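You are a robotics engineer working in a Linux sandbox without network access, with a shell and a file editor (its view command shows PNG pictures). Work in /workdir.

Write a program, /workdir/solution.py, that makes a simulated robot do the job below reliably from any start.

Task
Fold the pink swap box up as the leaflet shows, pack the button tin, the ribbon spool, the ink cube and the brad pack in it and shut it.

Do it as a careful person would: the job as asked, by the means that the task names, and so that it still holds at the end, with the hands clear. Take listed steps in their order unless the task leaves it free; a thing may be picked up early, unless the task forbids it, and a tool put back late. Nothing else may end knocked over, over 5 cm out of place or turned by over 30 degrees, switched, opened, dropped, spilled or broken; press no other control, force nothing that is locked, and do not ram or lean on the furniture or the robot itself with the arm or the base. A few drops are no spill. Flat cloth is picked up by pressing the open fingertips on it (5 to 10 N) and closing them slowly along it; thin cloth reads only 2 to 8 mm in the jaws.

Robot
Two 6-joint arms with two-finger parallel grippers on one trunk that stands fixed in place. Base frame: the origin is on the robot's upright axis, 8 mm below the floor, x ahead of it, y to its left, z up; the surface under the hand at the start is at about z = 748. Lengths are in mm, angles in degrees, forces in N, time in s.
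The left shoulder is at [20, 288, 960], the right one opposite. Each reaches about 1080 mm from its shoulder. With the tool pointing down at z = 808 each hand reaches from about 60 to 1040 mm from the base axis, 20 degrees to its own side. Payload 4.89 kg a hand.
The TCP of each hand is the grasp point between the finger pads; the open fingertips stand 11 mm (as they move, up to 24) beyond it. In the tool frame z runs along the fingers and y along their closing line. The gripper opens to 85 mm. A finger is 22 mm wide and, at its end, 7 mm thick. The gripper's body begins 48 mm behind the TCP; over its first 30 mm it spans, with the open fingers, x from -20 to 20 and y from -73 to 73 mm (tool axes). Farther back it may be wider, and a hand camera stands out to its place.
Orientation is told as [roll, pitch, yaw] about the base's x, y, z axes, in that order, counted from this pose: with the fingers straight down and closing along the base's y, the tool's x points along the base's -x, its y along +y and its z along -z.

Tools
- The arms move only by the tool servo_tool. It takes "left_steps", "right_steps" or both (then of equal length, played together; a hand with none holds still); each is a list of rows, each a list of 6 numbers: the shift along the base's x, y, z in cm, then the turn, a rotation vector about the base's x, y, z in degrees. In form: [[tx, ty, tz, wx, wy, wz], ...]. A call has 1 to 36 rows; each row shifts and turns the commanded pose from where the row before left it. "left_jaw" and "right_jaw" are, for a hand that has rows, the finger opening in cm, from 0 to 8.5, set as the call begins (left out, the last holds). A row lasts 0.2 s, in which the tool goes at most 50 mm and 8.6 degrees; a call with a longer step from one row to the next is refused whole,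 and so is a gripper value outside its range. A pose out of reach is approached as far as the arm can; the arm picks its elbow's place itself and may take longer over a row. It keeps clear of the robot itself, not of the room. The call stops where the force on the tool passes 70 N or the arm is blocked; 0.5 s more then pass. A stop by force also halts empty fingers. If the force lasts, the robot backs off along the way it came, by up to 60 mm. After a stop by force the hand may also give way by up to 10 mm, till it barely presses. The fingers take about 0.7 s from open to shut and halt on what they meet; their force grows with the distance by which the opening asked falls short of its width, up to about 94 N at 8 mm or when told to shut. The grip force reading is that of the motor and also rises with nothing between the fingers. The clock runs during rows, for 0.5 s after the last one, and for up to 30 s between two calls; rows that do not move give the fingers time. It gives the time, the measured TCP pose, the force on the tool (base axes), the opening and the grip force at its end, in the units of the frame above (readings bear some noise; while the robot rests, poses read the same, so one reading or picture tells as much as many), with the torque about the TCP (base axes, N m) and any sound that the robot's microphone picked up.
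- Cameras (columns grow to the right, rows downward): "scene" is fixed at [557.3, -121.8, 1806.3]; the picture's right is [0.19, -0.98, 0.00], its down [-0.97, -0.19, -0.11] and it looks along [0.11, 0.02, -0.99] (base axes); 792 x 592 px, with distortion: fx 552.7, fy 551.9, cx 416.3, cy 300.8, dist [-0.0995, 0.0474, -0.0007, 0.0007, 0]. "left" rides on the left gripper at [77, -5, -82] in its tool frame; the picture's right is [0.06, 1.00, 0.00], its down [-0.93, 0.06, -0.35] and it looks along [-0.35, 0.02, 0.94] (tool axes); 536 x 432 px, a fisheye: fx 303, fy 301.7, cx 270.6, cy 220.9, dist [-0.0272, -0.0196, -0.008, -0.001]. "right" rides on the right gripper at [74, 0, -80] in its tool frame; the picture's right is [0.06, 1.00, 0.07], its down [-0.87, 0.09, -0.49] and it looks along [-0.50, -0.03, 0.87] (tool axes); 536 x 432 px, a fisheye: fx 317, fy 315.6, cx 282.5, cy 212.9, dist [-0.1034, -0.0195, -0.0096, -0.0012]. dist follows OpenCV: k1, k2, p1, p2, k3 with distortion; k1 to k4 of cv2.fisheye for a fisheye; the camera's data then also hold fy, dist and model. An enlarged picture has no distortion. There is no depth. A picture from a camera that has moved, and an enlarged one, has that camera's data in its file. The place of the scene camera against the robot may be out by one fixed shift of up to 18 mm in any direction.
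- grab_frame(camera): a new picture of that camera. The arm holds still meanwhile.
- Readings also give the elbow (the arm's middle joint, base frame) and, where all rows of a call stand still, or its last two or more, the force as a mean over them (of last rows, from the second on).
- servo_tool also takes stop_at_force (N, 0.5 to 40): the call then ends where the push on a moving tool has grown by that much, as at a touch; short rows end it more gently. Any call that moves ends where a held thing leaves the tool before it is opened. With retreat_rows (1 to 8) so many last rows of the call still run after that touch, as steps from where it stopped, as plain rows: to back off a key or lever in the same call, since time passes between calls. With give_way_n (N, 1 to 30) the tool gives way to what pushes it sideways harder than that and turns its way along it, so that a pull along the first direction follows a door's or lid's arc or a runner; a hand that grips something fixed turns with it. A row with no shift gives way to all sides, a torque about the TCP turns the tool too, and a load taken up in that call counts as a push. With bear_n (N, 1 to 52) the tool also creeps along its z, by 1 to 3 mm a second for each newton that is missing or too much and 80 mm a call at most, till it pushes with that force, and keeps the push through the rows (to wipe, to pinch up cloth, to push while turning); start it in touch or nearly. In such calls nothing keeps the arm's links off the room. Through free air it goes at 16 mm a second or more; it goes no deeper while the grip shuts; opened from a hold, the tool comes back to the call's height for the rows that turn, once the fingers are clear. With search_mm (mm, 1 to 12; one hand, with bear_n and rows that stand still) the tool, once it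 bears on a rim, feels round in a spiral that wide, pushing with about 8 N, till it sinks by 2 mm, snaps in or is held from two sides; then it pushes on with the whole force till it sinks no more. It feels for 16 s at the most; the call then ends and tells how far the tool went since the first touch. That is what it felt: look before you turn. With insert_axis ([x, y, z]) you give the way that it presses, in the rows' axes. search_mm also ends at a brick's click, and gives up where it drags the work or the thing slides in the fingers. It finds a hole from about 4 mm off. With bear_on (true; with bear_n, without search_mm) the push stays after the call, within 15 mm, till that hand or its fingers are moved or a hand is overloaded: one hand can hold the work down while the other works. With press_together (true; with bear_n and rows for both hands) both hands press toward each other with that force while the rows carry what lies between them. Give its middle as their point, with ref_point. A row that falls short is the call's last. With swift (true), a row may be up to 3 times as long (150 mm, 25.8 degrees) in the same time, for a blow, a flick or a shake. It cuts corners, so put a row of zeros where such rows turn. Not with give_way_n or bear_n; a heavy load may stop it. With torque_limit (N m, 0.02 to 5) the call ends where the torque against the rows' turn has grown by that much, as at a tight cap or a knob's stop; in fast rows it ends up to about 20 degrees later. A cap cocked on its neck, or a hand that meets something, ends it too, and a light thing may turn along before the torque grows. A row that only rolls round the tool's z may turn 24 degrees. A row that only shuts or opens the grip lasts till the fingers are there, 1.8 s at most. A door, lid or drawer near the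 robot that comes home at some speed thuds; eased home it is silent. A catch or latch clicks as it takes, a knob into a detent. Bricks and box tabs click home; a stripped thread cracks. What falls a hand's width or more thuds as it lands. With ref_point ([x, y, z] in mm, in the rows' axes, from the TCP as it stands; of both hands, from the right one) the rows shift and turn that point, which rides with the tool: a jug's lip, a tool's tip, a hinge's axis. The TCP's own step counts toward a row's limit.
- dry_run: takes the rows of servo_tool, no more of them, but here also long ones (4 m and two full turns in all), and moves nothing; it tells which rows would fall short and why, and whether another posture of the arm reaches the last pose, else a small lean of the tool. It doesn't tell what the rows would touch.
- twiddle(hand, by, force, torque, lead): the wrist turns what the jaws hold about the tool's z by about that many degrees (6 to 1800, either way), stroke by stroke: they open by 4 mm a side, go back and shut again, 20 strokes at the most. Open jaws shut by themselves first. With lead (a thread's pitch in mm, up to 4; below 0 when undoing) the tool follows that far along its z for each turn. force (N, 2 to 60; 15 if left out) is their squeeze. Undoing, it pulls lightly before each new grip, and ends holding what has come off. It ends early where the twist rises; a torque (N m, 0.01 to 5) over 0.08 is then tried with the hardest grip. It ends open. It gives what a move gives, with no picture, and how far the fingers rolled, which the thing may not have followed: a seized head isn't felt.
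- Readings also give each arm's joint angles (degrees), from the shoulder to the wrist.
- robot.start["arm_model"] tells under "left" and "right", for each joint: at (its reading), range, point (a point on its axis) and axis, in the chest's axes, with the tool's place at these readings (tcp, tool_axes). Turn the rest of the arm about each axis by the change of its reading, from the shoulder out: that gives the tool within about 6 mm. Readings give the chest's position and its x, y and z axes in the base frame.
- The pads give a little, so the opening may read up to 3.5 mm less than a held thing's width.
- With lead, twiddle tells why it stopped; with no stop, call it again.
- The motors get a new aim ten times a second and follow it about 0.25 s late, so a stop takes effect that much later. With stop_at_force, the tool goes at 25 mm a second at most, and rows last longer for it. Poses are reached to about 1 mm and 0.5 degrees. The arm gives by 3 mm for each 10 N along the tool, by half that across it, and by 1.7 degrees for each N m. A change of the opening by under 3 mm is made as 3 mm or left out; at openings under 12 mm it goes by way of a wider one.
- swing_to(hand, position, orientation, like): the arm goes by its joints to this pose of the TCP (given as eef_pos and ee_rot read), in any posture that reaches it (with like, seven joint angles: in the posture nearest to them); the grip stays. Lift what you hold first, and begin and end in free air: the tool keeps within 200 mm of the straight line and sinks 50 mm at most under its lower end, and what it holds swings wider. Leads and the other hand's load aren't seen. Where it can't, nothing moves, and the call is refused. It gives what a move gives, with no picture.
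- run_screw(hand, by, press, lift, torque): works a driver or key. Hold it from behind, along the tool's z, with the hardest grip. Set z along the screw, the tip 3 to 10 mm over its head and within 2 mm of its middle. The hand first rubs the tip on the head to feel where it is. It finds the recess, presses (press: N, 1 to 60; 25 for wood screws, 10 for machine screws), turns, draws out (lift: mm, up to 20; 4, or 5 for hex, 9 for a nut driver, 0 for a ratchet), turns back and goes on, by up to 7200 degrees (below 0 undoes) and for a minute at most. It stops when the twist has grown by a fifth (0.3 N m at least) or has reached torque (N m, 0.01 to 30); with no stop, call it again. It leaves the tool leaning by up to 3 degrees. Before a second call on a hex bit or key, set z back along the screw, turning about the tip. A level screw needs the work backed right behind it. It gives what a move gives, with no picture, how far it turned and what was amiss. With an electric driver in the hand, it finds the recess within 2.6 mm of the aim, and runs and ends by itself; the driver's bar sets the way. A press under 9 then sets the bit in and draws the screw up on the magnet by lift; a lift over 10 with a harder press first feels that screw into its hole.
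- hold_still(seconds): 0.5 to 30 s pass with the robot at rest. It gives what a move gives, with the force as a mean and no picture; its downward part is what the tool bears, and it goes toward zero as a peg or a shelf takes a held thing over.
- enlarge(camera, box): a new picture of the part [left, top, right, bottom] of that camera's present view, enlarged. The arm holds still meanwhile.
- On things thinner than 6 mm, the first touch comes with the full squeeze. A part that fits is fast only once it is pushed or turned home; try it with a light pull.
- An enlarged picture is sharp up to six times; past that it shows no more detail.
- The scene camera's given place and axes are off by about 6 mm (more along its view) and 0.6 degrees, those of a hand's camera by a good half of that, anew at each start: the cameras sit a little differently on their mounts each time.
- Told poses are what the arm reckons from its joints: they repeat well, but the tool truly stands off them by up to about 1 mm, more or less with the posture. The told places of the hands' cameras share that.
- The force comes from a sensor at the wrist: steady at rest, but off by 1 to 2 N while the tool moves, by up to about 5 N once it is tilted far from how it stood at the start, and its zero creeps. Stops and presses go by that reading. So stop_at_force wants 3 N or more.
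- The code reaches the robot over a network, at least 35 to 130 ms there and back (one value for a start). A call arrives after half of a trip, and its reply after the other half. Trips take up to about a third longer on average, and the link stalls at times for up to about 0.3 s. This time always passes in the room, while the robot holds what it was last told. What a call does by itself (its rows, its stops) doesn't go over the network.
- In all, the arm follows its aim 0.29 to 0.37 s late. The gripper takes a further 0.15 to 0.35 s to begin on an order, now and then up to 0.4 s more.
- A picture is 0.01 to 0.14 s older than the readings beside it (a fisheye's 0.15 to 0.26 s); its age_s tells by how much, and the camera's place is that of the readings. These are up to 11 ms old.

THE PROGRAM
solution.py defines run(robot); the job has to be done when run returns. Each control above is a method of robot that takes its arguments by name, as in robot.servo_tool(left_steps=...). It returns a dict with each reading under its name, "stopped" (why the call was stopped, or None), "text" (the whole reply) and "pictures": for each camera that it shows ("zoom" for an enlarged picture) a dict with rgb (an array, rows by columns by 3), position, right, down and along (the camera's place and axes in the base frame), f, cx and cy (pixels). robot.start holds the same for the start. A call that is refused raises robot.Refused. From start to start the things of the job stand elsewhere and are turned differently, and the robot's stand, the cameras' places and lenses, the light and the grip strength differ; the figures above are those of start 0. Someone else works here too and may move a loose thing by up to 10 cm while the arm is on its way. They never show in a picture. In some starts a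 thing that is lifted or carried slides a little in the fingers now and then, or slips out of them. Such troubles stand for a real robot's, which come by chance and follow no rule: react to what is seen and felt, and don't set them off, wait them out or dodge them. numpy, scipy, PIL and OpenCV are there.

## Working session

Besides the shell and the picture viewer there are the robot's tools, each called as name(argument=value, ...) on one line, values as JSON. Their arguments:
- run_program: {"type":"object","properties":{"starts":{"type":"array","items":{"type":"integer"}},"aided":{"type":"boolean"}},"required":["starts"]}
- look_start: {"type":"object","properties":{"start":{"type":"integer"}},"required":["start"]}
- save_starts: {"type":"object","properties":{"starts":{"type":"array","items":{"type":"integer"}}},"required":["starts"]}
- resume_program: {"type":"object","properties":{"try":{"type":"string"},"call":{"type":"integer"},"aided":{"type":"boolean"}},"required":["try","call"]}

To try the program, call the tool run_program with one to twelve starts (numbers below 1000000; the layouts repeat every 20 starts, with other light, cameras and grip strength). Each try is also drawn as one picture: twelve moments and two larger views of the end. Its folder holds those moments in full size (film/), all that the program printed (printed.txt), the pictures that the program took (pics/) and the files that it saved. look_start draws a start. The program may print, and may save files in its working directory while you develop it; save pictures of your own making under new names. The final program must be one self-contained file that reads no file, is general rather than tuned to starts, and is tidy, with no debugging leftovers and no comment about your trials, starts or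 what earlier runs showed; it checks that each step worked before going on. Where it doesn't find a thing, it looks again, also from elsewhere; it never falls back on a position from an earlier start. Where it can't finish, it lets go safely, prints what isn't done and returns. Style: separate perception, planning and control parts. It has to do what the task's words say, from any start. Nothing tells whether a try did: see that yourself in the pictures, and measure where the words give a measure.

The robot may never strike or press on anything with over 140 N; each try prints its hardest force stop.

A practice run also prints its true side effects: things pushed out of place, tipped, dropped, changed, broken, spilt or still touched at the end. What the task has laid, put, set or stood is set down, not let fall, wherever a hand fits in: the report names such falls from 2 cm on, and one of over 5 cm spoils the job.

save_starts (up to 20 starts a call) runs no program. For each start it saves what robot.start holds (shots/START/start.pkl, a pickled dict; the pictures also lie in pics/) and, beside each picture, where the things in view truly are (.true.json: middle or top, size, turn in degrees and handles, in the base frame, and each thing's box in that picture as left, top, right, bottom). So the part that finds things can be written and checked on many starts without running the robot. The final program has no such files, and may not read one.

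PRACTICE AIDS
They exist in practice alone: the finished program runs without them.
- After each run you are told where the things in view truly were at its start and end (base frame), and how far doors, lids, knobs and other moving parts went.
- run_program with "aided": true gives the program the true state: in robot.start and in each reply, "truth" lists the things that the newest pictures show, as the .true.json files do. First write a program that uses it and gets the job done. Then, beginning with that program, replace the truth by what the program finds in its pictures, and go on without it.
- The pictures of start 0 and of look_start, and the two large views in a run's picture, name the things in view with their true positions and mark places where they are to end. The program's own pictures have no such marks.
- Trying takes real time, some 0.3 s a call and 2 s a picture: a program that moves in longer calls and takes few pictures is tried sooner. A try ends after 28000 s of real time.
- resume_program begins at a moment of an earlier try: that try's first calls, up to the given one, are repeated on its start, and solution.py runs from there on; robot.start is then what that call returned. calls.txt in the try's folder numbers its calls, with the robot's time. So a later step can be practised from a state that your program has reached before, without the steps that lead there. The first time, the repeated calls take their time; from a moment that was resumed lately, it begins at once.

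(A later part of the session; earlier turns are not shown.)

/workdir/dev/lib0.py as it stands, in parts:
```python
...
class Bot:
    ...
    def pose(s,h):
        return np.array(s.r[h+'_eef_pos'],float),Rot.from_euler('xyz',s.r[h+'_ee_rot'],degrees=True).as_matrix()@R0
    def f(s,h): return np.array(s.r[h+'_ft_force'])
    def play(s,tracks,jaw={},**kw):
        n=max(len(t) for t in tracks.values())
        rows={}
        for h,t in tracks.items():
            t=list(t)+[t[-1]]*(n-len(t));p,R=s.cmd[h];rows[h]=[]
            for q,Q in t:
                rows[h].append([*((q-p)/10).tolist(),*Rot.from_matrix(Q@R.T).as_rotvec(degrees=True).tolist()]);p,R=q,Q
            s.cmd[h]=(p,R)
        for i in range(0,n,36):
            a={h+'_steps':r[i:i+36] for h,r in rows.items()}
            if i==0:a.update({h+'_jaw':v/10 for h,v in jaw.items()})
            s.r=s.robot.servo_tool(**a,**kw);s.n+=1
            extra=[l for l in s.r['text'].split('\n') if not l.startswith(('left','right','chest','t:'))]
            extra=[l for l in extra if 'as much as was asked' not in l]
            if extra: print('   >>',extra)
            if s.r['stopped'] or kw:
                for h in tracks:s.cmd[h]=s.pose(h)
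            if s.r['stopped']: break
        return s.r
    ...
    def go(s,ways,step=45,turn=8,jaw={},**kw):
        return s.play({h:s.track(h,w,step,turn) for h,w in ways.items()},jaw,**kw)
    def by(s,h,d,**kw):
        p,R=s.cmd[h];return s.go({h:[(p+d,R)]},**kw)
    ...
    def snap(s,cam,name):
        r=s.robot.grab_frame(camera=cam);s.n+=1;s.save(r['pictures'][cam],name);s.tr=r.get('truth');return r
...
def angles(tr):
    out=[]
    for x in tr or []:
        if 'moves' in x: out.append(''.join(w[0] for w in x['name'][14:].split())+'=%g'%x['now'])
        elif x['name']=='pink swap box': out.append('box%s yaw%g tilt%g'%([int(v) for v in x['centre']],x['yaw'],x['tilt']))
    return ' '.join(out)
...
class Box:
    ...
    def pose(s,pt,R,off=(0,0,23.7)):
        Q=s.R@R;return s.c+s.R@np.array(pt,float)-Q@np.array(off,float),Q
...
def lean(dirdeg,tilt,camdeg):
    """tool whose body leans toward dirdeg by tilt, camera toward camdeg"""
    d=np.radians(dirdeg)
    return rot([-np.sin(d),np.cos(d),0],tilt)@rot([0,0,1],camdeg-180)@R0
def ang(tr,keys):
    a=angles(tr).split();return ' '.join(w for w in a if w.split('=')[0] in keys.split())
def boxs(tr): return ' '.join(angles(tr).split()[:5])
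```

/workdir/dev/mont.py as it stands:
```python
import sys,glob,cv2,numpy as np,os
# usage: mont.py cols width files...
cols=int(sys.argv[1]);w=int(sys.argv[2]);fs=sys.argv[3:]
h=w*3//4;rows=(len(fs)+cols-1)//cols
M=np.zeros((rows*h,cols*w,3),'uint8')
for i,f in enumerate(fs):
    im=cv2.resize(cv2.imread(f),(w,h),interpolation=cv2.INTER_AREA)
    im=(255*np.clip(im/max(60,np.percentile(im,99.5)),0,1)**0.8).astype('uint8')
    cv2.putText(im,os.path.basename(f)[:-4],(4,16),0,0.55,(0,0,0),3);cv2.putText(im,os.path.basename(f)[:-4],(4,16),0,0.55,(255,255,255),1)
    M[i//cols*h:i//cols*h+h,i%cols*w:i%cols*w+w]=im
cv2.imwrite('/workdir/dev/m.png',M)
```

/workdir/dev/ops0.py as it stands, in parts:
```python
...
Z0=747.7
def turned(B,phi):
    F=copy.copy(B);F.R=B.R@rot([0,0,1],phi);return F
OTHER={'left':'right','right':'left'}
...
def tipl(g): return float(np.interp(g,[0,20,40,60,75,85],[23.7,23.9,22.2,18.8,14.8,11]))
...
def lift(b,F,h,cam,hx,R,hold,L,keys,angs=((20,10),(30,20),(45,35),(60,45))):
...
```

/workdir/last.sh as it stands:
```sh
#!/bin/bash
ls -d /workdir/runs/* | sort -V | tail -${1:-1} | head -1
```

View /workdir/dev/m.png

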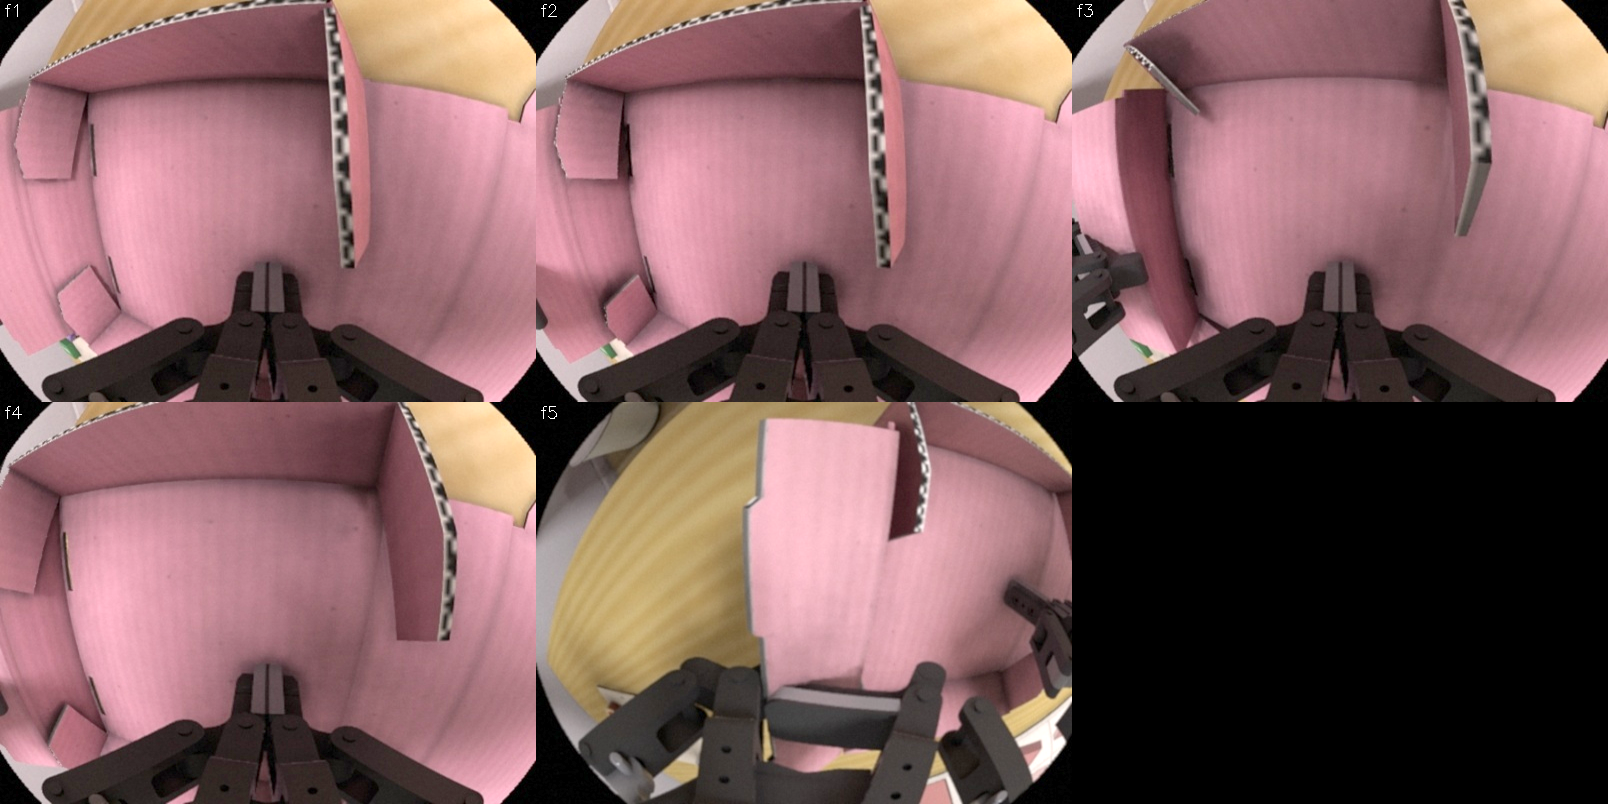

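```bash
cd /workdir && cat >> dev/ops0.py <<'E'
def front(b,B,h):
    F=turned(B,-90);keys='fw wt iw rs ls rfe lfe';o=OTHER[h]
    def rep(t):
        print(t,(F.R.T@b.f(h)),ang(b.r['truth'],keys),b.r[h+'_opening'],b.r[h+'_grasp_force'])
        if np.linalg.norm(b.f(h))>25: b.snap(o,'f8');b.snap(h,'f9');raise Quit()
    lift(b,F,h,0,81.5,106.5,(-50,0),lean(180,25,300),'fw wt iw',angs=((15,0),))
    off=(-11,0,18.8);V=lean(0,0,0)
    for p in [(160,55),(135,80),(112,90),(84,93),(60,85),(46,72),(41,56),(44,42),(50,32)]:
        b.go({h:[F.pose([p[0],0,p[1]],V,off)]},step=12);rep(p)
    b.r=b.robot.hold_still(seconds=4);b.n+=1;rep('dwell')
    b.snap(o,'f1')
    b.go({h:[F.pose([p[0],0,p[1]],V,off) for p in [(44,50),(60,85),(100,105)]]},step=20);rep('rel')
    print('call',b.n)
    def two(x,z,g,t): return F.pose([x,0,z],lean(0,t,270),(0,g/2*np.sign(-(lean(0,0,270)@[0,1,0])[0]),tipl(g)))
    b.go({h:[two(125,105,45,20),two(125,70,45,20)]},jaw={h:45})
    b.go({h:[two(85,70,45,20)]},step=15);rep('top')
    b.go({h:[two(60,64,45,20)]},step=10);rep('45')
    b.go({h:[two(45,56,45,20),two(43,50,45,20)]},step=10);rep('flat');b.snap(o,'f2')
    b.go({h:[two(41,38,45,10)]},step=8);rep('down')
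    for g,z in ((37,28),(29,22),(21,18),(14,16),(9,16)):
        b.go({h:[two(83.5-g,z,g,0)]*2},jaw={h:g},step=8);rep(g)
    b.snap(o,'f3')
    b.go({h:[two(83.5-g,z,g,0)]*2},jaw={h:25});rep('open')
    b.by(h,[0,0,70]);rep('clear');b.snap(o,'f4');b.snap(h,'f5')
class Quit(Exception): pass
def run(robot):
    t=time.time();b=Bot(robot)
    try: main(b,robot)
    except Quit: print('QUIT')
    print(angles(b.r['truth']),b.n,time.time()-t)
    print(' '*3000)
E
python3 - <<'E'
s=open('/workdir/dev/lib0.py').read()
s=s.replace("a=angles(tr).split();return ' '.join(w for w in a if w.split('=')[0] in keys.split())","a=angles(tr).split();return ' '.join(w for k in keys.split() for w in a if w.split('=')[0]==k)")
s=s.replace("if 'as much as was asked' not in l]","if 'as much as was asked' not in l and 'stops so far' not in l]")
open('/workdir/dev/lib0.py','w').write(s)
E
cat dev/lib0.py dev/ops0.py - > solution.py <<'E'
def main(b,robot):
    B=Box(b.r['truth'],Z0)
    front(b,B,'right')
E
sed -n 40,43p runs/013_start0/calls.txt
```

```text
40 111.5 s servo_tool
41 112.8 s servo_tool
42 116.5 s servo_tool
43 117.9 s servo_tool
```

resume_program(try="013_start0", call=41, aided=true)

```text
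start 0: the program ran to its end; ended at 136 s after 18 calls; force stops 0; side effects: swap is still touched; swap inner is still touched; picture: runs/014_start0/film.png
truly, at the start (base frame, mm): pink swap box middle [647.0, 40.0, 749.0], turned -36.0 degrees; button tin middle [781.0, -318.0, 763.0], turned -160.0 degrees; pink swap box inside top [648.0, 41.0, 751.0], turned -36.0 degrees; ribbon spool middle [644.0, -390.0, 763.0], turned 150.0 degrees; ink cube middle [686.0, -268.0, 763.0], turned -159.0 degrees; brad pack middle [728.0, -400.0, 762.0], turned 73.0 degrees; pink swap box left side middle [553.0, 108.0, 749.0], turned to 0.0 degrees (shut 90.0, open 0.0); pink swap box left back ear middle [615.0, 194.0, 749.0], turned to 0.0 degrees (shut 90.0, open 0.0); pink swap box left front ear middle [490.0, 21.0, 749.0], turned to -0.0 degrees (shut 90.0, open 0.0); pink swap box back wall middle [710.0, 126.0, 749.0], turned to -0.0 degrees (shut 90.0, open 0.0); pink swap box front wall middle [585.0, -47.0, 749.0], turned to -0.0 degrees (shut 90.0, open 0.0); pink swap box left lid wing middle [685.0, 274.0, 749.0], turned to 0.0 degrees (shut 90.0, open 0.0); supplies board middle [711.0, -353.0, 750.0], turned 154.0 degrees; pink swap box wall top middle [568.0, -70.0, 749.0], turned to -0.0 degrees (shut 90.0, open 0.0); pink swap box inner wall middle [552.0, -92.0, 749.0], turned to -0.0 degrees (shut 90.0, open 0.0); pink swap box lid middle [770.0, 209.0, 749.0], turned to 0.0 degrees (shut 90.0, open 0.0)
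truly, at the end (base frame, mm): pink swap box middle [653.0, 42.0, 749.0], turned -37.0 degrees; button tin middle [781.0, -318.0, 763.0], turned -160.0 degrees; pink swap box inside top [654.0, 44.0, 751.0], turned -37.0 degrees; ribbon spool middle [644.0, -390.0, 763.0], turned 150.0 degrees; ink cube middle [686.0, -268.0, 763.0], turned -159.0 degrees; brad pack middle [728.0, -400.0, 762.0], turned 73.0 degrees; pink swap box inner wall middle [624.0, 3.0, 804.0], turned to 36.7 degrees (shut 90.0, open 0.0); pink swap box wall top middle [608.0, -19.0, 801.0], turned to 48.6 degrees (shut 90.0, open 0.0); pink swap box back wall middle [717.0, 128.0, 749.0], turned to 0.0 degrees (shut 90.0, open 0.0); pink swap box front wall middle [605.0, -22.0, 774.0], turned to 93.3 degrees (shut 90.0, open 0.0); pink swap box left back ear middle [649.0, 150.0, 778.0], turned to 79.3 degrees (shut 90.0, open 0.0); pink swap box right back ear middle [759.0, 69.0, 778.0], turned to 76.5 degrees (shut 90.0, open 0.0); pink swap box left front ear middle [558.0, 31.0, 778.0], turned to 114.4 degrees (shut 90.0, open 0.0); pink swap box right front ear middle [669.0, -52.0, 778.0], turned to 114.4 degrees (shut 90.0, open 0.0); pink swap box left side middle [577.0, 99.0, 774.0], turned to 81.4 degrees (shut 90.0, open 0.0); pink swap box right side middle [729.0, -15.0, 774.0], turned to 81.4 degrees (shut 90.0, open 0.0)
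truly, parts that move: pink swap box left side turns from 90 (shut) to 0 (open) degrees: 0 at the start, 0 to 136.5 on the way, 81.4 at the end; pink swap box left back ear turns from 90 (shut) to 0 (open) degrees: 0 at the start, -4.1 to 135.9 on the way, 79.3 at the end; pink swap box left front ear turns from 90 (shut) to 0 (open) degrees: -0 at the start, -4.1 to 132.5 on the way, 114.4 at the end; pink swap box back wall turns from 90 (shut) to 0 (open) degrees: -0 at the start, -0 to -0 on the way, 0 at the end; pink swap box front wall turns from 90 (shut) to 0 (open) degrees: -0 at the start, -0 to 94.6 on the way, 93.3 at the end; pink swap box left lid wing turns from 90 (shut) to 0 (open) degrees: 0 at the start, 0 to 0 on the way, 0 at the end; pink swap box wall top turns from 90 (shut) to 0 (open) degrees: -0 at the start, -0 to 57.4 on the way, 48.6 at the end; pink swap box inner wall turns from 90 (shut) to 0 (open) degrees: -0 at the start, -0 to 36.7 on the way, 36.7 at the end
```

```bash
cd /workdir; cd $(./last.sh); cat printed.txt | sed 's/  */ /g'; python3 /workdir/dev/mont.py 3 500 f?.jpg
```

```text
0 [7.6 0.6 1.3] fw=0 wt=-0 iw=0 | A [ 6. 0.4 -0.6] fw=2.6 wt=1.4 iw=1.1 | B [ 3.4 1.3 -0.3] fw=1.1 wt=1.4 iw=1.1 | 15 [ 8.5 -0.5 0.4] fw=5.9 wt=6.4 iw=5.8 | (160, 55) [4.4 1.3 0.3] fw=19.7 wt=18.9 iw=14.3 rs=78.1 ls=77.5 rfe=77.8 lfe=77.2 60.5 1.1
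(135, 80) [2.6 0.7 0.4] fw=41.4 wt=18.4 iw=11.3 rs=78.1 ls=77.5 rfe=77.8 lfe=77.2 60.5 0.5
(112, 90) [2.7 0.7 1. ] fw=56.7 wt=17.2 iw=10.1 rs=77.1 ls=76.4 rfe=79.5 lfe=79 60.5 0.3
(84, 93) [ 1.8 -0.4 1.2] fw=76.8 wt=14.1 iw=7.3 rs=75.9 ls=75.1 rfe=85.6 lfe=85.4 60.5 0.0
(60, 85) [2.8 0.6 3.1] fw=92.2 wt=15.9 iw=8 rs=75.9 ls=75 rfe=97.8 lfe=97.4 60.5 1.0
(46, 72) [1.9 0.8 4.9] fw=94.6 wt=36.3 iw=13 rs=75.7 ls=75 rfe=108.5 lfe=107.5 60.5 0.4
(41, 56) [ 3.2 0.5 12. ] fw=94 wt=57.4 iw=15.6 rs=79.8 ls=79.8 rfe=114.4 lfe=114.4 60.7 3.1
(44, 42) [-1.6 -1.3 29.1] fw=93.4 wt=48.2 iw=36.7 rs=81.3 ls=81.2 rfe=114.3 lfe=114.4 61.7 9.8
QUIT
box[653, 42, 749] yaw-37 tilt0 iw=36.7 wt=48.2 bw=0 fw=93.4 lbe=79.3 rbe=76.5 lfe=114.4 rfe=114.3 ls=81.2 rs=81.3 18 35.119913816452026
 
```

View /workdir/dev/m.png

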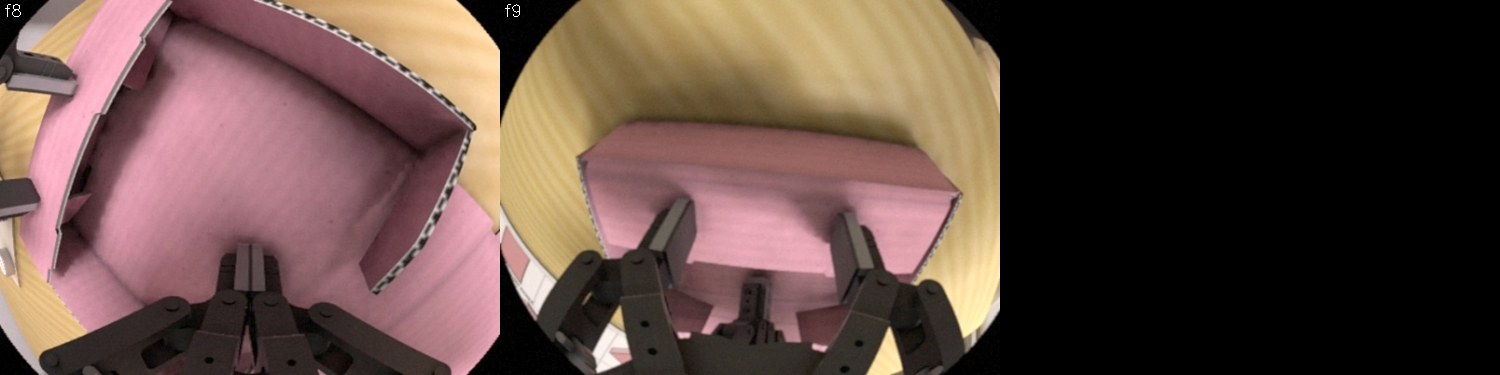

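```bash
cd /workdir && cat >> dev/ops0.py <<'E'
def front(b,B,h):
    F=turned(B,-90);keys='fw wt iw rs ls rfe lfe';o=OTHER[h]
    def rep(t):
        print(t,(F.R.T@b.f(h))[::2],ang(b.r['truth'],keys),b.r[h+'_opening'],b.r[h+'_grasp_force'])
        if np.linalg.norm(b.f(h))>35: b.snap(o,'f8');b.snap(h,'f9');raise Quit()
    lift(b,F,h,0,81.5,106.5,(-50,0),lean(180,25,300),'fw wt iw',angs=((12,0),))
    off=(-11,0,18.8);V=lean(0,0,0)
    for p in [(163,43,0),(148,56,5),(132,63,10),(115,65,15),(98,72,10),(78,77,5),(58,72,0),(47,58,0)]:
        b.go({h:[F.pose([p[0],0,p[1]],lean(180,p[2],0),off)]},step=12);rep(p)
    b.r=b.robot.hold_still(seconds=4);b.n+=1;rep('dwell')
    b.snap(o,'f1')
    b.go({h:[F.pose([p[0],0,p[1]],V,off) for p in [(60,85),(100,110)]]},step=20);rep('rel')
    print('call',b.n)
    def two(x,z,g,t): return F.pose([x,0,z],lean(0,t,270),(0,g/2*np.sign(-(lean(0,0,270)@[0,1,0])[0]),tipl(g)))
    b.go({h:[two(130,110,45,20),two(130,78,45,20)]},jaw={h:45})
    b.go({h:[two(85,80,45,20)]},step=15);rep('top')
    b.go({h:[two(58,72,45,20)]},step=10);rep('45')
    b.go({h:[two(47,56,45,20),two(44,50,45,20)]},step=10);rep('flat');b.snap(o,'f2')
    b.go({h:[two(41,42,45,10)]},step=8);rep('down')
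    b.go({h:[two(39.5,34,45,0)]},step=8);rep('down')
    for g,z in ((37,28),(29,22),(21,18),(14,16),(9,16)):
        b.go({h:[two(83.5-g,z,g,0)]*2},jaw={h:g},step=8);rep(g)
    b.snap(o,'f3')
    b.go({h:[two(83.5-g,z,g,0)]*2},jaw={h:25});rep('open')
    b.by(h,[0,0,70]);rep('clear');b.snap(o,'f4');b.snap(h,'f5')
E
cat dev/lib0.py dev/ops0.py - > solution.py <<'E'
def main(b,robot):
    B=Box(b.r['truth'],Z0)
    front(b,B,'right')
E
```

```text
(no output)
```

resume_program(try="013_start0", call=41, aided=true)

```text
start 0: the program ran to its end; ended at 160 s after 36 calls; force stops 0; side effects: swap is still touched; picture: runs/015_start0/film.png
truly, at the start (base frame, mm): pink swap box middle [647.0, 40.0, 749.0], turned -36.0 degrees; button tin middle [781.0, -318.0, 763.0], turned -160.0 degrees; pink swap box inside top [648.0, 41.0, 751.0], turned -36.0 degrees; ribbon spool middle [644.0, -390.0, 763.0], turned 150.0 degrees; ink cube middle [686.0, -268.0, 763.0], turned -159.0 degrees; brad pack middle [728.0, -400.0, 762.0], turned 73.0 degrees; pink swap box left side middle [553.0, 108.0, 749.0], turned to 0.0 degrees (shut 90.0, open 0.0); pink swap box left back ear middle [615.0, 194.0, 749.0], turned to 0.0 degrees (shut 90.0, open 0.0); pink swap box left front ear middle [490.0, 21.0, 749.0], turned to -0.0 degrees (shut 90.0, open 0.0); pink swap box back wall middle [710.0, 126.0, 749.0], turned to -0.0 degrees (shut 90.0, open 0.0); pink swap box front wall middle [585.0, -47.0, 749.0], turned to -0.0 degrees (shut 90.0, open 0.0); pink swap box left lid wing middle [685.0, 274.0, 749.0], turned to 0.0 degrees (shut 90.0, open 0.0); supplies board middle [711.0, -353.0, 750.0], turned 154.0 degrees; pink swap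 box wall top middle [568.0, -70.0, 749.0], turned to -0.0 degrees (shut 90.0, open 0.0); pink swap box inner wall middle [552.0, -92.0, 749.0], turned to -0.0 degrees (shut 90.0, open 0.0); pink swap box lid middle [770.0, 209.0, 749.0], turned to 0.0 degrees (shut 90.0, open 0.0)
truly, at the end (base frame, mm): pink swap box middle [654.0, 43.0, 749.0], turned -37.0 degrees; button tin middle [781.0, -318.0, 763.0], turned -160.0 degrees; pink swap box inside top [655.0, 44.0, 751.0], turned -37.0 degrees; ribbon spool middle [644.0, -390.0, 763.0], turned 150.0 degrees; ink cube middle [686.0, -268.0, 763.0], turned -159.0 degrees; brad pack middle [728.0, -400.0, 762.0], turned 73.0 degrees; pink swap box back wall middle [718.0, 128.0, 749.0], turned to 0.0 degrees (shut 90.0, open 0.0); pink swap box left back ear middle [648.0, 152.0, 779.0], turned to 79.2 degrees (shut 90.0, open 0.0); pink swap box right back ear middle [761.0, 68.0, 779.0], turned to 76.4 degrees (shut 90.0, open 0.0); pink swap box right front ear middle [658.0, -66.0, 779.0], turned to 77.7 degrees (shut 90.0, open 0.0); pink swap box left front ear middle [548.0, 17.0, 780.0], turned to 77.1 degrees (shut 90.0, open 0.0); pink swap box front wall middle [589.0, -42.0, 750.0], turned to 1.0 degrees (shut 90.0, open 0.0); pink swap box left side middle [577.0, 101.0, 774.0], turned to 77.5 degrees (shut 90.0, open 0.0); pink swap box right side middle [731.0, -16.0, 774.0], turned to 78.1 degrees (shut 90.0, open 0.0); pink swap box wall top middle [572.0, -65.0, 750.0], turned to -0.8 degrees (shut 90.0, open 0.0); pink swap box inner wall middle [555.0, -87.0, 750.0], turned to -0.7 degrees (shut 90.0, open 0.0)
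truly, parts that move: pink swap box left side turns from 90 (shut) to 0 (open) degrees: 0 at the start, 0 to 77.5 on the way, 77.5 at the end; pink swap box left back ear turns from 90 (shut) to 0 (open) degrees: 0 at the start, 0 to 79.4 on the way, 79.2 at the end; pink swap box left front ear turns from 90 (shut) to 0 (open) degrees: -0 at the start, -0 to 77.2 on the way, 77.1 at the end; pink swap box back wall turns from 90 (shut) to 0 (open) degrees: -0 at the start, -0 to -0 on the way, 0 at the end; pink swap box front wall turns from 90 (shut) to 0 (open) degrees: -0 at the start, -0 to 4.9 on the way, 1 at the end; pink swap box left lid wing turns from 90 (shut) to 0 (open) degrees: 0 at the start, 0 to 0 on the way, 0 at the end; pink swap box wall top turns from 90 (shut) to 0 (open) degrees: -0 at the start, -0.8 to 4.7 on the way, -0.8 at the end; pink swap box inner wall turns from 90 (shut) to 0 (open) degrees: -0 at the start, -0.7 to 4.2 on the way, -0.7 at the end
```

```bash
cd /workdir; cd $(./last.sh); cat printed.txt | sed 's/  */ /g'; python3 /workdir/dev/mont.py 3 500 f?.jpg
```

```text
0 [7.6 0.6 1.3] fw=0 wt=-0 iw=0 | A [ 6. 0.4 -0.6] fw=2.6 wt=1.4 iw=1.1 | B [ 3.4 1.3 -0.3] fw=1.1 wt=1.4 iw=1.1 | 12 [ 9.4 -0.5 0.7] fw=4.9 wt=4.7 iw=4.2 | (163, 43, 0) [ 0.4 -0.3] fw=1.1 wt=-0.8 iw=-0.7 rs=78.1 ls=77.5 rfe=77.7 lfe=77.1 60.5 0.1
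(148, 56, 5) [ 0.3 -0.6] fw=1.1 wt=-0.8 iw=-0.7 rs=78.1 ls=77.5 rfe=77.7 lfe=77.1 60.5 0.1
(132, 63, 10) [ 0.9 -0.2] fw=1.1 wt=-0.8 iw=-0.7 rs=78.1 ls=77.5 rfe=77.7 lfe=77.1 60.5 0.0
(115, 65, 15) [ 1.1 -0.7] fw=1.1 wt=-0.8 iw=-0.7 rs=78.1 ls=77.5 rfe=77.7 lfe=77.1 60.5 0.0
(98, 72, 10) [ 0.4 -0.4] fw=1.1 wt=-0.8 iw=-0.7 rs=78.1 ls=77.5 rfe=77.7 lfe=77.1 60.5 0.0
(78, 77, 5) [ 0.7 -0.2] fw=1.1 wt=-0.8 iw=-0.7 rs=78.1 ls=77.5 rfe=77.7 lfe=77.1 60.5 0.0
(58, 72, 0) [ 0.6 -0.2] fw=1.1 wt=-0.8 iw=-0.7 rs=78.1 ls=77.5 rfe=77.7 lfe=77.1 60.5 0.1
(47, 58, 0) [ 0.6 -0.2] fw=1.1 wt=-0.8 iw=-0.7 rs=78.1 ls=77.5 rfe=77.7 lfe=77.1 60.5 0.1
dwell [0.7 0.2] fw=1.1 wt=-0.8 iw=-0.7 rs=78.1 ls=77.5 rfe=77.7 lfe=77.1 60.5 0.1
rel [-0. 0.1] fw=1.1 wt=-0.8 iw=-0.7 rs=78.1 ls=77.5 rfe=77.7 lfe=77.1 60.5 0.1
call 19
top [0.2 0.8] fw=1 wt=-0.8 iw=-0.7 rs=78.1 ls=77.5 rfe=77.7 lfe=77.1 45.1 0.0
45 [0.2 0.9] fw=1 wt=-0.8 iw=-0.7 rs=78.1 ls=77.5 rfe=77.7 lfe=77.1 45.1 0.1
flat [-0. 1.1] fw=1 wt=-0.8 iw=-0.7 rs=78.1 ls=77.5 rfe=77.7 lfe=77.1 45.1 0.0
down [0.1 0.4] fw=1 wt=-0.8 iw=-0.7 rs=78.1 ls=77.5 rfe=77.7 lfe=77.1 45.1 0.1
down [0.2 0. ] fw=1 wt=-0.8 iw=-0.7 rs=78.1 ls=77.5 rfe=77.7 lfe=77.1 45.1 0.1
37 [0.4 0.5] fw=1 wt=-0.8 iw=-0.7 rs=78.1 ls=77.5 rfe=77.7 lfe=77.1 37.7 0.1
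29 [0.1 0.1] fw=1 wt=-0.8 iw=-0.7 rs=78.1 ls=77.5 rfe=77.7 lfe=77.1 29.3 0.0
21 [0.2 0.3] fw=1 wt=-0.8 iw=-0.7 rs=78.1 ls=77.5 rfe=77.7 lfe=77.1 21.6 0.4
14 [0.2 0.2] fw=1 wt=-0.8 iw=-0.7 rs=78.1 ls=77.5 rfe=77.7 lfe=77.1 14.4 0.2
9 [-0.1 0.2] fw=1 wt=-0.8 iw=-0.7 rs=78.1 ls=77.5 rfe=77.7 lfe=77.1 8.9 0.1
open [-0.1 0.1] fw=1 wt=-0.8 iw=-0.7 rs=78.1 ls=77.5 rfe=77.7 lfe=77.1 24.5 0.0
clear [0.2 0.2] fw=1 wt=-0.8 iw=-0.7 rs=78.1 ls=77.5 rfe=77.7 lfe=77.1 24.5 0.2
box[654, 43, 749] yaw-37 tilt0 bw=0 lbe=79.2 rbe=76.4 rfe=77.7 lfe=77.1 fw=1 ls=77.5 rs=78.1 wt=-0.8 iw=-0.7 36 66.76010394096375
 
```

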